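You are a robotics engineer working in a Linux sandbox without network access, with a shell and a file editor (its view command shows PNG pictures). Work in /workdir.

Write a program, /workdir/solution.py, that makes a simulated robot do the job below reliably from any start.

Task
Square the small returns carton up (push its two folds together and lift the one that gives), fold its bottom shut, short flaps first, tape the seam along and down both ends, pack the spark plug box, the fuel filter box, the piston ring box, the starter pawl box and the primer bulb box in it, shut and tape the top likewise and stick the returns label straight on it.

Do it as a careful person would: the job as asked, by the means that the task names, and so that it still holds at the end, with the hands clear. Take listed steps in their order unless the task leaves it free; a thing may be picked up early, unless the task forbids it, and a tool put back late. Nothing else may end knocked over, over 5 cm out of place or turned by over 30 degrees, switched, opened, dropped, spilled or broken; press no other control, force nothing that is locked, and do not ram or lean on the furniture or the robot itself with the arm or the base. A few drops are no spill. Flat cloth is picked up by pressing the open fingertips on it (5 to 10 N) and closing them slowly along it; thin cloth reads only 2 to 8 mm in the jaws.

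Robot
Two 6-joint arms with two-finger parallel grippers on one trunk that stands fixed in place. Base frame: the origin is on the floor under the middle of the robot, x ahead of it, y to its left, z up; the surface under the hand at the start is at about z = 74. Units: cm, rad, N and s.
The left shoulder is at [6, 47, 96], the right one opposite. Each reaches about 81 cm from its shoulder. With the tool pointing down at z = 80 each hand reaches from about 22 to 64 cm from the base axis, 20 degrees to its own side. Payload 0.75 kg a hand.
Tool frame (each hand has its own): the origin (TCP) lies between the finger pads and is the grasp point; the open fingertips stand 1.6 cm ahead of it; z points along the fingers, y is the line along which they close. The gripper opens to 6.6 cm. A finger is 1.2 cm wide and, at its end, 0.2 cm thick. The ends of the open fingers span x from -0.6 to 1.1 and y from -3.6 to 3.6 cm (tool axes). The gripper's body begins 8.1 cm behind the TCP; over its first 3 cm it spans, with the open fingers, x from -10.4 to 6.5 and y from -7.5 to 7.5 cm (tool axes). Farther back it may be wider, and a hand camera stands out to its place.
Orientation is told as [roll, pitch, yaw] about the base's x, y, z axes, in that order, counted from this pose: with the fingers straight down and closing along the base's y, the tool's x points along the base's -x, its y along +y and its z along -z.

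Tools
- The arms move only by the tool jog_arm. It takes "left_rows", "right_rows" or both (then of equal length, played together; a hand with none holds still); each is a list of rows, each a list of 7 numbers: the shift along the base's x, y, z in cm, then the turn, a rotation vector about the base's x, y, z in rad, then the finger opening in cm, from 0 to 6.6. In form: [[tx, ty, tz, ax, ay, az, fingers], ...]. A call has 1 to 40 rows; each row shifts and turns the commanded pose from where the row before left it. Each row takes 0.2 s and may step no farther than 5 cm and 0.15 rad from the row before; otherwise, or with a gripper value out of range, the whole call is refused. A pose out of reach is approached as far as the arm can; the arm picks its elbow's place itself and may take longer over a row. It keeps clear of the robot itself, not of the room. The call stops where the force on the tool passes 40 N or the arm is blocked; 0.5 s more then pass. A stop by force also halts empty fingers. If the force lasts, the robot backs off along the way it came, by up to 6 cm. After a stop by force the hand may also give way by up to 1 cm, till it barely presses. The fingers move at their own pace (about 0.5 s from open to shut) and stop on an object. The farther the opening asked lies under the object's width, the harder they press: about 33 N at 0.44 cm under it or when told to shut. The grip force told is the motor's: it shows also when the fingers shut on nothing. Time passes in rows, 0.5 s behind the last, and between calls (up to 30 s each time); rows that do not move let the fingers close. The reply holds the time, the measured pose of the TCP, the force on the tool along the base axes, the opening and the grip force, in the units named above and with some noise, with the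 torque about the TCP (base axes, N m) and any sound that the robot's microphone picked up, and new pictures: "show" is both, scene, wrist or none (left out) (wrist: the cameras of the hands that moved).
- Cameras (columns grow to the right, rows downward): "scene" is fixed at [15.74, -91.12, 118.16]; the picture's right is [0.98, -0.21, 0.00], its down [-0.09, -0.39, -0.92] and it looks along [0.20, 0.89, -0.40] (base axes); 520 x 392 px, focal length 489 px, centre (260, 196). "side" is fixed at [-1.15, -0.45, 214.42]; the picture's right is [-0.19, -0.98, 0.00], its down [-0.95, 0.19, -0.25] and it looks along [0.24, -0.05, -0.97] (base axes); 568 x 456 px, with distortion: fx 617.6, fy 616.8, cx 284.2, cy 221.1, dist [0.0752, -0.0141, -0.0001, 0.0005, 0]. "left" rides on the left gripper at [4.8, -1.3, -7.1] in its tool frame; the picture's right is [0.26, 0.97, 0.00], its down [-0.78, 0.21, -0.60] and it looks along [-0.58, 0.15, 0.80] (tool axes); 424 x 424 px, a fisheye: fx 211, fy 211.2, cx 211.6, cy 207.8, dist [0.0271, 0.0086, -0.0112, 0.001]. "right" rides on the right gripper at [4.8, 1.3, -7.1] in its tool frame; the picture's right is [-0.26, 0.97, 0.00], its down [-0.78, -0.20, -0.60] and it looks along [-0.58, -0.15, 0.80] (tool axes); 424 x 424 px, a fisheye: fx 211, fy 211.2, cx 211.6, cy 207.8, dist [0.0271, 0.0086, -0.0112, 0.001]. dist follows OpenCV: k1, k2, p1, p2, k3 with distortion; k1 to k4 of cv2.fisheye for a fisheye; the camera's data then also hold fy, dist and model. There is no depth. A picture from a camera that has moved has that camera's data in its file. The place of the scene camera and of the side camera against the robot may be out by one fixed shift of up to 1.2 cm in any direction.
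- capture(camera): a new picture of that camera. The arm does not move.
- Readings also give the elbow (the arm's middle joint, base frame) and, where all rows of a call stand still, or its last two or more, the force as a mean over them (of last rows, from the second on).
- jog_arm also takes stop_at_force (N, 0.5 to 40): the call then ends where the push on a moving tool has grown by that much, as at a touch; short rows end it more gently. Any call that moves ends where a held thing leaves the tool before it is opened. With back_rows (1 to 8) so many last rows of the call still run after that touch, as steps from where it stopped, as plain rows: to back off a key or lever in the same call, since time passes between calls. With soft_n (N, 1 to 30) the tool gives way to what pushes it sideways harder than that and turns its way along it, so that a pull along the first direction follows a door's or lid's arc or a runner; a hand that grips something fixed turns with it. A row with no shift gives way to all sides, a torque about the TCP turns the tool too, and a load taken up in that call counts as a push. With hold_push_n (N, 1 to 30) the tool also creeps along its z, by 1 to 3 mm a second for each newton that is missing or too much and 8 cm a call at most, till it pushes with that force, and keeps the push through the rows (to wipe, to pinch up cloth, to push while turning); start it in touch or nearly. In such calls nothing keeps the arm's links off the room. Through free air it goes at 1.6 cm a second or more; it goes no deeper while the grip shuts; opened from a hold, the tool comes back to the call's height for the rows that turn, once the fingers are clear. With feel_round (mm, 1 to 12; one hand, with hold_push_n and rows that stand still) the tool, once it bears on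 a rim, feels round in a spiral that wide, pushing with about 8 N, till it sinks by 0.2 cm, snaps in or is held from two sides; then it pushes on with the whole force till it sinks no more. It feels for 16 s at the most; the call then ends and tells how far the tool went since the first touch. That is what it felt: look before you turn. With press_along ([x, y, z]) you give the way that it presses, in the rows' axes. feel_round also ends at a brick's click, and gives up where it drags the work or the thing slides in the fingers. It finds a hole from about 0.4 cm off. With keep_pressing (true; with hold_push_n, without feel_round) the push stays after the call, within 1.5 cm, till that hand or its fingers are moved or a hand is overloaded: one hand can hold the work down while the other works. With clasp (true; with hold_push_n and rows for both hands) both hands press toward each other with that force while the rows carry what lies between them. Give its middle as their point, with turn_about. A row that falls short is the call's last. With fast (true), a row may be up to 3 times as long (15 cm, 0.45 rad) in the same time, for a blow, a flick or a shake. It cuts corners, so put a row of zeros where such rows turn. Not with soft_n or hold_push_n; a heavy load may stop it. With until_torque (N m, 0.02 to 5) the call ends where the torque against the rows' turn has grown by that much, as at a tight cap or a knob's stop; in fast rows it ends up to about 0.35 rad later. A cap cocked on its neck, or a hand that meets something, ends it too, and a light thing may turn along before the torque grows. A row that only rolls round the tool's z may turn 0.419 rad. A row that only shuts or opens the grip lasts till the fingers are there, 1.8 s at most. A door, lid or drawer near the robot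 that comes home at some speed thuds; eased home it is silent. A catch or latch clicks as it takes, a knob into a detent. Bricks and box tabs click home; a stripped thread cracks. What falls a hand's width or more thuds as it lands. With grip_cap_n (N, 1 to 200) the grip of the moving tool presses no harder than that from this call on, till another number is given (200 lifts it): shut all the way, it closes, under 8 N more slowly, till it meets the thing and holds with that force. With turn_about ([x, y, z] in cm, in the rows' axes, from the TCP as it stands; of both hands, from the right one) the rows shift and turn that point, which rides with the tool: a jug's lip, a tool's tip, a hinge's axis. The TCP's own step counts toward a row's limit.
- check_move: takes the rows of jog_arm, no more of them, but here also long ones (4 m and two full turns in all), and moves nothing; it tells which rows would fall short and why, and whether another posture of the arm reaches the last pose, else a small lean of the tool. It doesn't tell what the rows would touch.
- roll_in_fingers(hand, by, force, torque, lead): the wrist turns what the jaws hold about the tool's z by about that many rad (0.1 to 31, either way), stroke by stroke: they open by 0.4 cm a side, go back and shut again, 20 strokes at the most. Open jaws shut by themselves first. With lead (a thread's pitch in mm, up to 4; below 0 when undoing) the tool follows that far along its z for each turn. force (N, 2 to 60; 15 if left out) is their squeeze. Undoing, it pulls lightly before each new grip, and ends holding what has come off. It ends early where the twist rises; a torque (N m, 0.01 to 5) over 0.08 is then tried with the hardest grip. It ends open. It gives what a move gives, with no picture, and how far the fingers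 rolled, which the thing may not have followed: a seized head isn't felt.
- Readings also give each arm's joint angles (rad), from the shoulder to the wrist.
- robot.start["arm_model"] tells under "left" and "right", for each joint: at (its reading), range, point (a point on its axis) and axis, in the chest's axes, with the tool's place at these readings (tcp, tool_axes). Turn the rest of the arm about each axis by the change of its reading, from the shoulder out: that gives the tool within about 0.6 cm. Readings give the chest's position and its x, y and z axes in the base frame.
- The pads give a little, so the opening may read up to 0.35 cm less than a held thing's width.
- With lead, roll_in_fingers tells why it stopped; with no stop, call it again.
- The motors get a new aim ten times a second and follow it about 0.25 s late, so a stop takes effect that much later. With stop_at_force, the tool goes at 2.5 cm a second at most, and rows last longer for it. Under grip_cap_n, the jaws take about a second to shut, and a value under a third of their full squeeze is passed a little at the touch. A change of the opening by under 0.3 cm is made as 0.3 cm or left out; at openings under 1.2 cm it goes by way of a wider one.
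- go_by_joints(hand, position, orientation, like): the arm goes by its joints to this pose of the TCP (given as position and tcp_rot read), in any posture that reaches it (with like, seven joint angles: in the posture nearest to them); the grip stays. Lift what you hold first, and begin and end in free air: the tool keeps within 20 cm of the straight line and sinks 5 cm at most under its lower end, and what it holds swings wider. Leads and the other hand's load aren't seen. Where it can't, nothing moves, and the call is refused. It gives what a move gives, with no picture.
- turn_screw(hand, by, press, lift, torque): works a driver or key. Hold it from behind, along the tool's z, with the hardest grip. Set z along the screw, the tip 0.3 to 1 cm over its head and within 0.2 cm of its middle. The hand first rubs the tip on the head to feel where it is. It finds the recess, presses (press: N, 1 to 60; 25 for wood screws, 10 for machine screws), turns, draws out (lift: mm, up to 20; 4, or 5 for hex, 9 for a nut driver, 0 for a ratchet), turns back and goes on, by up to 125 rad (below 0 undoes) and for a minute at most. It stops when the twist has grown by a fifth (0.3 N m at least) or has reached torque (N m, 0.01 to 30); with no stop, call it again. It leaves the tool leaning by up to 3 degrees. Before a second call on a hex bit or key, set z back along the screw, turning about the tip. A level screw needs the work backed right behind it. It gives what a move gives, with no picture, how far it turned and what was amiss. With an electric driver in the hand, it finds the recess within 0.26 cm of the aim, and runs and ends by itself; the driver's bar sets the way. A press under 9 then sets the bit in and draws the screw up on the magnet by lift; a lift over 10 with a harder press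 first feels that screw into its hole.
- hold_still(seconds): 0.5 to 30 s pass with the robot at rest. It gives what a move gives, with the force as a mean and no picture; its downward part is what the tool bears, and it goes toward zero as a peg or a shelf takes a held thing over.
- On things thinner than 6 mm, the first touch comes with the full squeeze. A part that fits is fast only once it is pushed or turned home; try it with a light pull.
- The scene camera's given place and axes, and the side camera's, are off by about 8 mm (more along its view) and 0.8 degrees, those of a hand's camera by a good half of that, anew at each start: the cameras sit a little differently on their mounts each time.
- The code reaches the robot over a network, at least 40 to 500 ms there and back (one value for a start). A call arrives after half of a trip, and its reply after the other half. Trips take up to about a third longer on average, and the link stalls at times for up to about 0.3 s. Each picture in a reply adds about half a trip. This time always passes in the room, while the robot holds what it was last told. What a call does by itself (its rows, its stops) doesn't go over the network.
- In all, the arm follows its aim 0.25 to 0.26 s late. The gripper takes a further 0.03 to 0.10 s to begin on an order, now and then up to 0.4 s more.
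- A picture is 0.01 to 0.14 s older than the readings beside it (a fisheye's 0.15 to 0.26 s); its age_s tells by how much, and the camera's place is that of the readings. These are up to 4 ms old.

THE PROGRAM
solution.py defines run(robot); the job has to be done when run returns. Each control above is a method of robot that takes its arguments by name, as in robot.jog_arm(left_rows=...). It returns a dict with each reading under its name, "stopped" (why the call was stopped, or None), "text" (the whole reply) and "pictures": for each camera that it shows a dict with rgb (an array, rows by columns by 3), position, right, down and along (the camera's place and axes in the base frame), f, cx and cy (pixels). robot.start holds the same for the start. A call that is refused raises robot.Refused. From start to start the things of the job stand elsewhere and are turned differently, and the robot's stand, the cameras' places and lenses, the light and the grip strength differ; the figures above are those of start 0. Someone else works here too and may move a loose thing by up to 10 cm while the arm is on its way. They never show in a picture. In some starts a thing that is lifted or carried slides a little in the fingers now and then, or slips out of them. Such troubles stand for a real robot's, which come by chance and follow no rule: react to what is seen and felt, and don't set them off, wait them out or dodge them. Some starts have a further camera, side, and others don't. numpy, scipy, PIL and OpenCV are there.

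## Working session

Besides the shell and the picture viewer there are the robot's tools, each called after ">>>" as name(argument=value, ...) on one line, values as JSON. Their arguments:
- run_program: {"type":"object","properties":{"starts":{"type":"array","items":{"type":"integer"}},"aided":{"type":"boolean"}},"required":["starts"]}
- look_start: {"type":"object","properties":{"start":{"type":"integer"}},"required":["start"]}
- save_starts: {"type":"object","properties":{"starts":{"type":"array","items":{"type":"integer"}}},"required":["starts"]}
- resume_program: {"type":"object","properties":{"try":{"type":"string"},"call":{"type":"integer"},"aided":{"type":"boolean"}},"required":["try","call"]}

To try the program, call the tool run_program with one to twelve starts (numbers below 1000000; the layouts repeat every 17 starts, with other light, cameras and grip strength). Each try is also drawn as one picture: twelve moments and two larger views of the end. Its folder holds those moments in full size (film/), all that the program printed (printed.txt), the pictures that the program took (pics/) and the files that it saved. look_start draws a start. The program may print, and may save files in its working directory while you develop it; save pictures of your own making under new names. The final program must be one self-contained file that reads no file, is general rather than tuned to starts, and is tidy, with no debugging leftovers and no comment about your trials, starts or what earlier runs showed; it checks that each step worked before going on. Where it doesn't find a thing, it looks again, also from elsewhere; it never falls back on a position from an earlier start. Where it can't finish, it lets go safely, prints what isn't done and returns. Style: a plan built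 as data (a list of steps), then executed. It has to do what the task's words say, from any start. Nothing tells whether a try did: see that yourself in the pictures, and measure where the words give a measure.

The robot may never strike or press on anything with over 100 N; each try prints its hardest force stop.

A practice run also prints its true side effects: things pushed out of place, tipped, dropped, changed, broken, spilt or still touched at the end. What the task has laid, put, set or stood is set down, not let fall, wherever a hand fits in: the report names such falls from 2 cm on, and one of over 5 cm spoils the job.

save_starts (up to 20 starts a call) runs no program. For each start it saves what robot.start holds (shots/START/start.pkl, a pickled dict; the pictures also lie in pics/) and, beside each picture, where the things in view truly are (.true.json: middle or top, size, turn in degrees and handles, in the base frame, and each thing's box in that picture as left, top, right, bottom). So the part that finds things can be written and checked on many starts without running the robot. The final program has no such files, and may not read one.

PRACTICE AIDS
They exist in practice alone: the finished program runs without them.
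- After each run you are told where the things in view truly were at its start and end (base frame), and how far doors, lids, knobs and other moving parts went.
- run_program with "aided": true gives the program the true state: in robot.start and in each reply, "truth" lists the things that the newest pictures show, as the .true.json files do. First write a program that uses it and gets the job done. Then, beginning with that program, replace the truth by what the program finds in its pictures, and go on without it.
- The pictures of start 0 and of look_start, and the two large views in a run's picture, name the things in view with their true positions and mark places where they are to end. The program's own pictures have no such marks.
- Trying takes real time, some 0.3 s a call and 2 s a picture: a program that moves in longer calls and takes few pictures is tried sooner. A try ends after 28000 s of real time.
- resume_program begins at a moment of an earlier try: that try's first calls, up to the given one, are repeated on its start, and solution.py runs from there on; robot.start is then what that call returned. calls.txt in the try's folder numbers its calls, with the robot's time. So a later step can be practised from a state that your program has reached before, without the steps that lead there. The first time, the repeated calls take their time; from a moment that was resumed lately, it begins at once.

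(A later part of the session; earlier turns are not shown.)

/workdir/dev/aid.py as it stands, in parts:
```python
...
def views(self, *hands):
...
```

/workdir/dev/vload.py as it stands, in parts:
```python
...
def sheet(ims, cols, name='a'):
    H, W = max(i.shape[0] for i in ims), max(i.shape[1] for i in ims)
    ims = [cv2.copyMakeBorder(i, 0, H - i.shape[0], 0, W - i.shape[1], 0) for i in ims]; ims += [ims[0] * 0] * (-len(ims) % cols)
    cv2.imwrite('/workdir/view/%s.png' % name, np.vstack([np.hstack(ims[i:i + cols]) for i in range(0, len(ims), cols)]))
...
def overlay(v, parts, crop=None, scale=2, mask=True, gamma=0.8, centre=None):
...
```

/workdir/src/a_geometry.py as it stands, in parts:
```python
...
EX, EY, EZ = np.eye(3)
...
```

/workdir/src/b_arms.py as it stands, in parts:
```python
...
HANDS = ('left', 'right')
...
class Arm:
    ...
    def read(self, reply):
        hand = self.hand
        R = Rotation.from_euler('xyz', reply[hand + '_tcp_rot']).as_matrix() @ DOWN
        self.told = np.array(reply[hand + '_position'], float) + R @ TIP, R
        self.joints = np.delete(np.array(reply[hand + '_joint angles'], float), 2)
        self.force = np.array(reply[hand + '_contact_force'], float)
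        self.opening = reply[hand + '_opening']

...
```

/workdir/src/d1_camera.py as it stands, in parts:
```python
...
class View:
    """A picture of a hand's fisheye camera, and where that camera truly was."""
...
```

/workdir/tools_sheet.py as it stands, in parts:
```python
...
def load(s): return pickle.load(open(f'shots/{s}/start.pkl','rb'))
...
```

```bash
cd /workdir && ls runs/059_start2 runs/059_start2/film; ls runs/059_start2/pics | tail; cat dev/vload.py; cat mont.py; tail -30 runs/059_start2/printed.txt | cut -c1-400
```

```text
runs/059_start2:
calls.txt
film
film.png
log.txt
pics
printed.txt
solution.py
views.pkl

runs/059_start2/film:
00_0s.png
01_23s.png
02_51s.png
03_72s.png
04_93s.png
05_120s.png
06_169s.png
07_225s.png
08_291s.png
09_364s.png
10_429s.png
11_479s.png
216_left.json
216_left.png
218_left.json
218_left.png
224_left.json
224_left.png
225_right.json
225_right.png
235_right.json
235_right.png
import pickle, glob, time, sys, os
for _f in ['a_geometry', 'b_arms', 'c_carton'] + [os.path.basename(f)[:-3] for f in sorted(glob.glob('/workdir/src/d[12]_*.py'))]: exec(compile(open('/workdir/src/%s.py' % _f).read(), _f, 'exec'))
np.set_printoptions(precision=2, suppress=True, linewidth=200)
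def arm_of(s, h, cal=None):
    a = object.__new__(Arm); a.hand = h; a.joints = s['joints'][h]; a.told = s['told'][h]; a.opening = s['opening'][h]
    a.calibrate(cal[h] if cal else FLAWS * 0); return a
def shots(start): return pickle.load(open(glob.glob('/workdir/runs/05[789]_start%d/shots.pkl' % start)[0], 'rb'))
def bgr(v, gamma=1): return np.uint8(255 * np.clip((np.exp(v.tone) - 10) / 255, 0, 1) ** gamma)[..., ::-1].copy()
def sheet(ims, cols, name='a'):
    H, W = max(i.shape[0] for i in ims), max(i.shape[1] for i in ims)
    ims = [cv2.copyMakeBorder(i, 0, H - i.shape[0], 0, W - i.shape[1], 0) for i in ims]; ims += [ims[0] * 0] * (-len(ims) % cols)
    cv2.imwrite('/workdir/view/%s.png' % name, np.vstack([np.hstack(ims[i:i + cols]) for i in range(0, len(ims), cols)]))
def view_of(s, cal):
    return View(arm_of(s, s['hand'], cal), arm_of(s, [h for h in HANDS if h != s['hand']][0], cal), s['picture'])
def overlay(v, parts, crop=None, scale=2, mask=True, gamma=0.8, centre=None):
    im = bgr(v, gamma)
    if mask: im[(v.clear < .5) & ((np.indices(v.clear.shape).sum(0) % 4) == 0)] = (255, 0, 255)
    im = cv2.resize(im, None, fx=scale, fy=scale, interpolation=cv2.INTER_CUBIC)
    if parts:
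        px = v.project(seen_marks(v, parts, list(parts))[0](parts))
        for p in px: cv2.circle(im, tuple(np.rint((p + .5) * scale - .5).astype(int)), 1 if scale > 1.4 else 0, (255, 255, 0), -1)
    if crop:
        c = (v.project(np.mean([p.p for p in parts.values()], 0) if centre is None else centre) * scale).astype(int); n = int(crop * scale); c = np.clip(c - n // 2, 0, len(im) - n); im = im[c[1]:c[1] + n, c[0]:c[0] + n]
    return im
import sys,cv2,numpy as np,glob,os
# usage: mont.py run scale cols item...   item = name[:x0,y0,x1,y1]; name like 006_scene or glob; -> view/a.png
run,sc,cols=sys.argv[1],float(sys.argv[2]),int(sys.argv[3])
d=glob.glob(f'/workdir/runs/{int(run):03d}_*')[0]
ims=[]
for it in sys.argv[4:]:
    crop=None;sl=None
    if ':' in it: it,c=it.split(':'); crop=list(map(int,c.split(',')))
    if '@' in it: it,sl=it.split('@')
    fs=sorted(glob.glob(it+'.png' if it.startswith('/') else f'{d}/{it}.png' if '/' in it else f'{d}/pics/{it}.png'))
    if sl: fs=eval('fs['+sl.replace('~',':')+']'); fs=[fs] if isinstance(fs,str) else fs
    if not fs: print('missing',it)
    for f in fs:
        im=cv2.imread(f)
        if crop: im=im[crop[1]:crop[3],crop[0]:crop[2]]
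        im=cv2.resize(im,None,fx=sc,fy=sc,interpolation=cv2.INTER_CUBIC if sc>1 else cv2.INTER_AREA)
        cv2.putText(im,f.split('/')[-1][:-4],(3,14),0,0.5,(0,255,255),1)
        ims.append(im)
H=max(i.shape[0] for i in ims);W=max(i.shape[1] for i in ims)
rows=(len(ims)+cols-1)//cols
M=np.zeros((H*rows,W*min(cols,len(ims)),3),np.uint8)
for k,i in enumerate(ims): M[k//cols*H:k//cols*H+i.shape[0],k%cols*W:k%cols*W+i.shape[1]]=i
cv2.imwrite('/workdir/view/a.png',M); print(M.shape)
get rea[mat [48.  1.]] stand[a74] square[a97] short1[a89/86/90; a88/91/93] swing[a87] long1[a87/53/50] tape1[GUN MISSEEN [ 0.2 -0.7  0.2] s0.40] back1[GUN MISSEEN [ 0.2 -0.7  0.4] s0.37] END back1 #208 t478
```

```bash
cd /workdir && cat > dev/v9.py <<'E'
# the last left views of each 059 run, cropped on the carton
exec(open('/workdir/dev/vload.py').read())
def unpack(v):
    if isinstance(v, tuple) and len(v) == 3 and isinstance(v[0], str) and v[0] == '@':
        o = object.__new__(globals()[v[1]]); o.__dict__.update({k: unpack(x) for k, x in v[2].items()}); return o
    if isinstance(v, dict): return {k: unpack(x) for k, x in v.items()}
    if isinstance(v, list): return [unpack(x) for x in v]
    return v
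class Run:
    def __init__(s, run, start):
        s.d = '/workdir/runs/%03d_start%d' % (run, start); V, s.looks, s.shift = pickle.load(open(s.d + '/views.pkl', 'rb')); s.V = V
        s.files = {}
        fs = sorted(glob.glob(s.d + '/pics/*_left.png') + glob.glob(s.d + '/pics/*_right.png'))
        sums = {int(cv2.imread(f).sum()): f for f in fs}
        for n, v in V.items(): s.files[n] = sums.get(v['sum'])
    def view(s, n):
        v = s.V[n]; arms = unpack(v['arms']); h = v['hand']
        return View(arms[h], arms[HANDS[h == 'left']], {**v['picture'], 'rgb': cv2.imread(s.files[n])[..., ::-1]})
    def of(s, step): return [n for n, v in s.V.items() if v['step'] == step]
E
cat > dev/t1.py <<'E'
exec(open('/workdir/dev/v9.py').read())
ims=[]
for st in (2,3,12,13,16):
    r=Run(59,st); ns=[n for n in r.of('back1') if r.V[n]['hand']=='left']
    v=r.view(ns[-1]); c=unpack(r.V[ns[-1]]['carton'])
    ims.append(overlay(v,None,crop=190,scale=2.5,mask=False,centre=c.top))
sheet(ims,3)
E
python dev/t1.py
```

```text
(no output)
```

View /workdir/view/a.png

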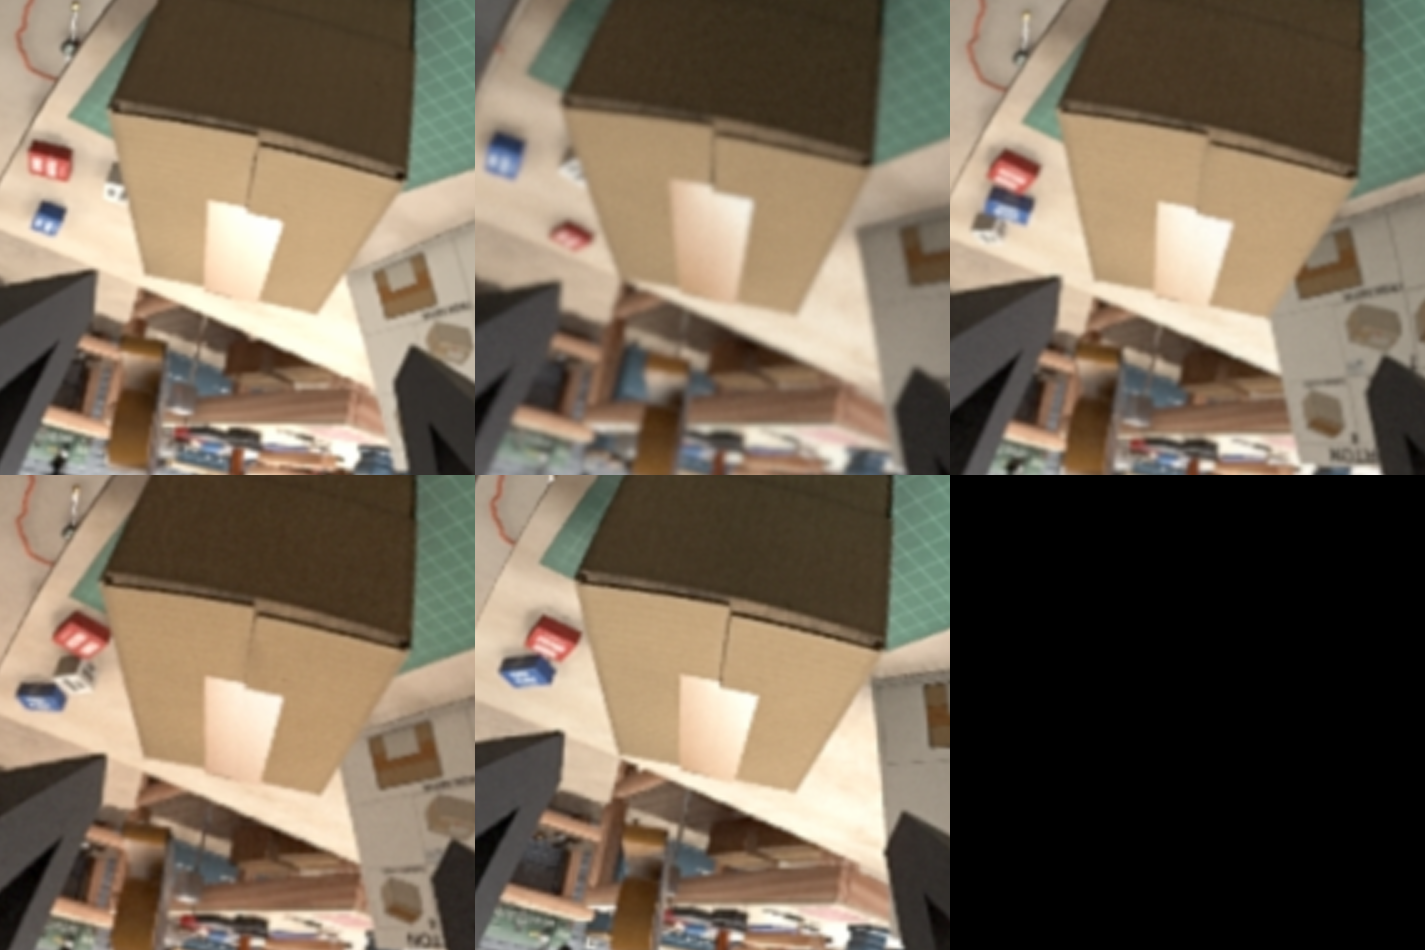

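```bash
cd /workdir && cat > dev/t1.py <<'E'
exec(open('/workdir/dev/v9.py').read())
ims=[]
for st in (2,3,12,13,16):
    r=Run(59,st); ns=[n for n in r.of('back1') if r.V[n]['hand']=='right']
    print(ns)
    v=r.view(ns[0]); c=unpack(r.V[ns[0]]['carton'])
    ims.append(overlay(v,None,crop=150,scale=3,mask=False,centre=c.top-11*c.seam-3*EZ, gamma=0.6))
sheet(ims,3)
E
python dev/t1.py; python -c "
import cv2
im=cv2.imread('/workdir/runs/059_start2/film.png'); print(im.shape)"
```

```text
[195, 204]
[179, 187]
[192, 199]
[195, 203]
[186, 195]
(1000, 1280, 3)
```

View /workdir/view/a.png

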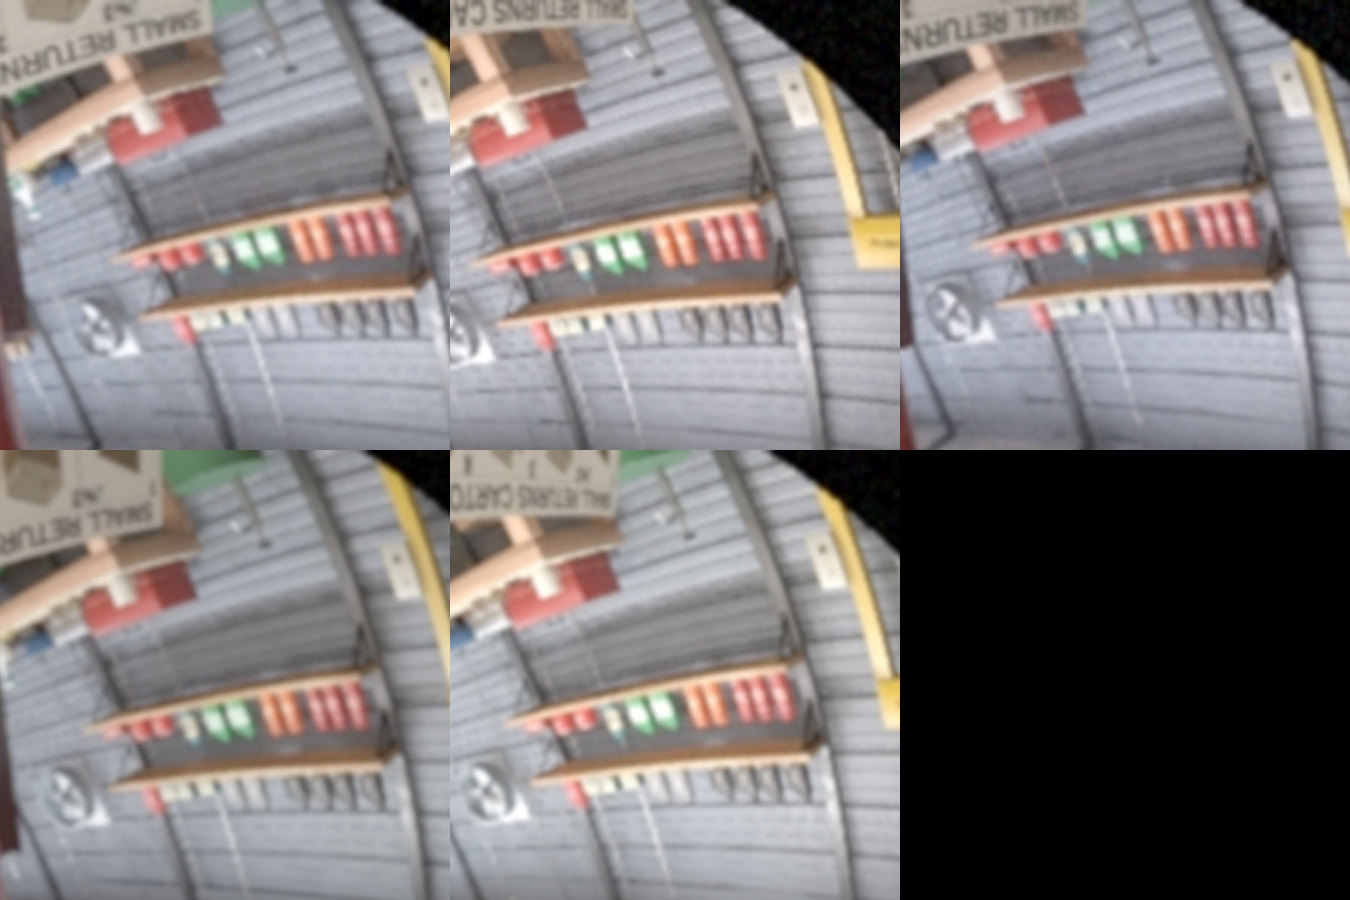

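```bash
cd /workdir && python -c "
import cv2,glob,numpy as np
ims=[]
for st in (2,3,12,13,16):
    f=sorted(glob.glob('runs/059_start%d/film/*.png'%st))[-1]; im=cv2.imread(f); print(im.shape)
    h,w=im.shape[:2]
    ims.append(cv2.resize(im,None,fx=480/w,fy=480/w))
ims.append(ims[0]*0)
cv2.imwrite('view/a.png',np.vstack([np.hstack(ims[:3]),np.hstack(ims[3:])]))"
```

```text
(400, 640, 3)
(400, 640, 3)
(400, 640, 3)
(400, 640, 3)
(400, 640, 3)
```

View /workdir/view/a.png

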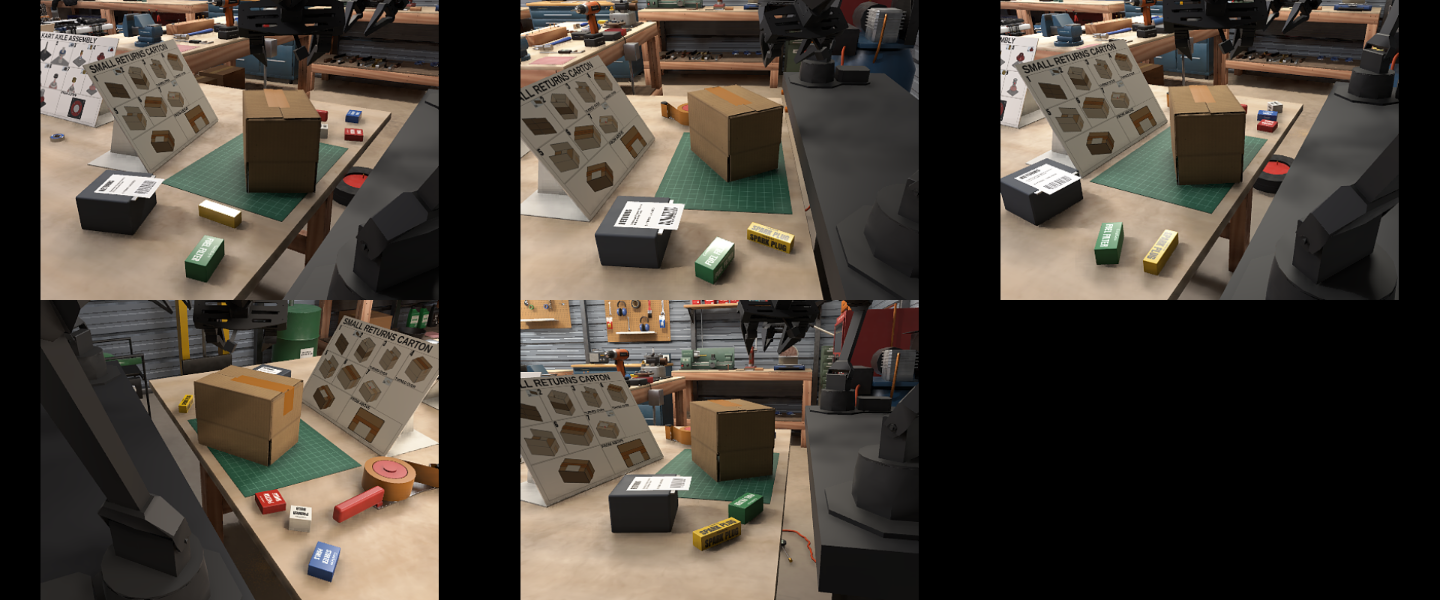

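```bash
cd /workdir && cat > dev/t1.py <<'E'
exec(open('/workdir/dev/v9.py').read())
ims=[]
for st in (1,2):
    r=Run(59,st); ns=r.of('open')[:2]
    pre=r.of('slide')[-2:]
    for n in pre[-1:]+ns[-1:]:
        T=r.V[n]['truth']
        print(st,n,{k[7:]:(np.round(t['centre'],1).tolist(), t.get('now'), t.get('tilt')) for k,t in T.items() if k.endswith('wall') or k=='carton'})
    for n in ns:
        v=r.view(n); ims.append(overlay(v,None,scale=1.5,mask=False,gamma=0.7))
sheet(ims,2)
E
python dev/t1.py; for s in 3 12 13 16; do echo "--- start $s"; d=$(ls -d runs/059*start$s); awk '/== slide/{f=1} f{print} /== open/{exit}' $d/log.txt | cut -c1-150 | grep jog | tail -4 | head -3; done
```

```text
1 40 {'': ([41.0, 10.0, 74.4], None, 0), 'left wall': ([41.1, 13.5, 75.0], 2.0, None), 'right wall': ([40.4, -8.5, 74.6], 2.0, None), 'back wall': ([40.5, -4.9, 75.3], 178.0, None)}
1 48 {'': ([41.8, 8.3, 78.0], None, 17), 'right wall': ([41.1, -9.2, 83.8], 2.0, None), 'left wall': ([42.0, 11.9, 77.6], 2.0, None), 'back wall': ([41.3, -5.7, 83.4], 178.0, None)}
2 40 {'': ([43.0, 8.9, 74.4], None, 0), 'right wall': ([42.7, -9.6, 74.6], 2.0, None), 'back wall': ([42.8, -6.1, 75.3], 178.0, None), 'left wall': ([43.0, 12.4, 75.0], 2.0, None)}
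2 48 {'': ([42.8, 5.2, 74.6], None, 1), 'left wall': ([42.9, 11.2, 80.4], 46.9, None), 'right wall': ([42.8, -11.1, 80.0], 46.9, None), 'back wall': ([42.9, -5.2, 85.8], 133.1, None)}
--- start 3
#44 t76 jog l[36.5 26.  74.5] e[ 0.1 -0.1  0.3] r1 F[-4  6 11] o6.60 r[ 36.  -14.   74.7] e[-0.1 -0.  -0. ] r0 F[-2 -2  2] o6.60  
#45 t78 jog l[36.9 25.1 74.5] e[0.5 0.6 0.3] r1 F[-2 10 10] o6.60 r[ 36.1 -12.7  74.6] e[-0.  -0.3 -0.1] r0 F[-3 -9  8] o6.60  
#46 t82 jog l[36.9 21.3 74.7] e[0.5 0.5 0.4] r1 F[-2 11  8] o6.60 r[ 36.2 -11.7  85.2] e[ 0.1 -0.2  0.2] r0 F[ 2 -3  0] o6.60  
--- start 12
#44 t90 jog l[44.  20.6 74.6] e[-0.  -0.1  0.3] r1 F[-8  4  9] o6.54 r[ 43.9 -19.4  74.8] e[ 0.1 -0.   0.1] r0 F[-3 -2  3] o6.61  
#45 t92 jog l[44.6 19.8 74.5] e[0.6 0.6 0.3] r0 F[-4  9  8] o6.61 r[ 44.1 -18.2  74.7] e[ 0.3 -0.4 -0. ] r1 F[-5 -8  6] o6.61  
#46 t96 jog l[44.8 16.3 74.6] e[0.7 0.9 0.3] r0 F[-6 13  8] o6.57 r[ 44.3 -17.3  84.8] e[ 0.4 -0.4 -0.3] r1 F[ 2 -2  1] o6.61  
--- start 13
#46 t79 jog l[43.7 20.4 74.5] e[-0.1 -0.2  0.3] r0 F[-9  6 11] o6.60 r[ 45.  -19.3  74.7] e[ 0.   0.  -0.1] r0 F[-4 -2  2] o6.60  
#47 t81 jog l[44.4 19.5 74.5] e[0.6 0.4 0.3] r1 F[-4 10 10] o6.60 r[ 45.1 -18.3  74.7] e[ 0.2 -0.6 -0.1] r1 F[-4 -8  5] o6.60  
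#48 t85 jog l[44.6 16.  74.7] e[0.7 0.6 0.4] r1 F[-4 13 11] o6.60 r[ 45.2 -17.3  85. ] e[ 0.3 -0.4 -0.1] r1 F[ 1 -5  4] o6.60  
--- start 16
#45 t87 jog l[37.5 25.1 74.5] e[ 0.  -0.   0.2] r0 F[-7  5 10] o6.53 r[ 38.2 -14.7  74.8] e[0.  0.1 0.1] r0 F[-2 -3  2] o6.60  
#46 t89 jog l[38.  24.3 74.5] e[0.5 0.7 0.3] r1 F[-3 11 11] o6.60 r[ 38.1 -13.4  74.6] e[ 0.  -0.2 -0.1] r0 F[-3 -9  4] o6.60  
#47 t93 jog l[38.2 20.5 74.6] e[0.6 0.6 0.3] r1 F[-4 13 11] o6.60 r[ 38.3 -12.4  85.2] e[ 0.2 -0.   0.1] r0 F[ 3 -3  1] o6.60  
```

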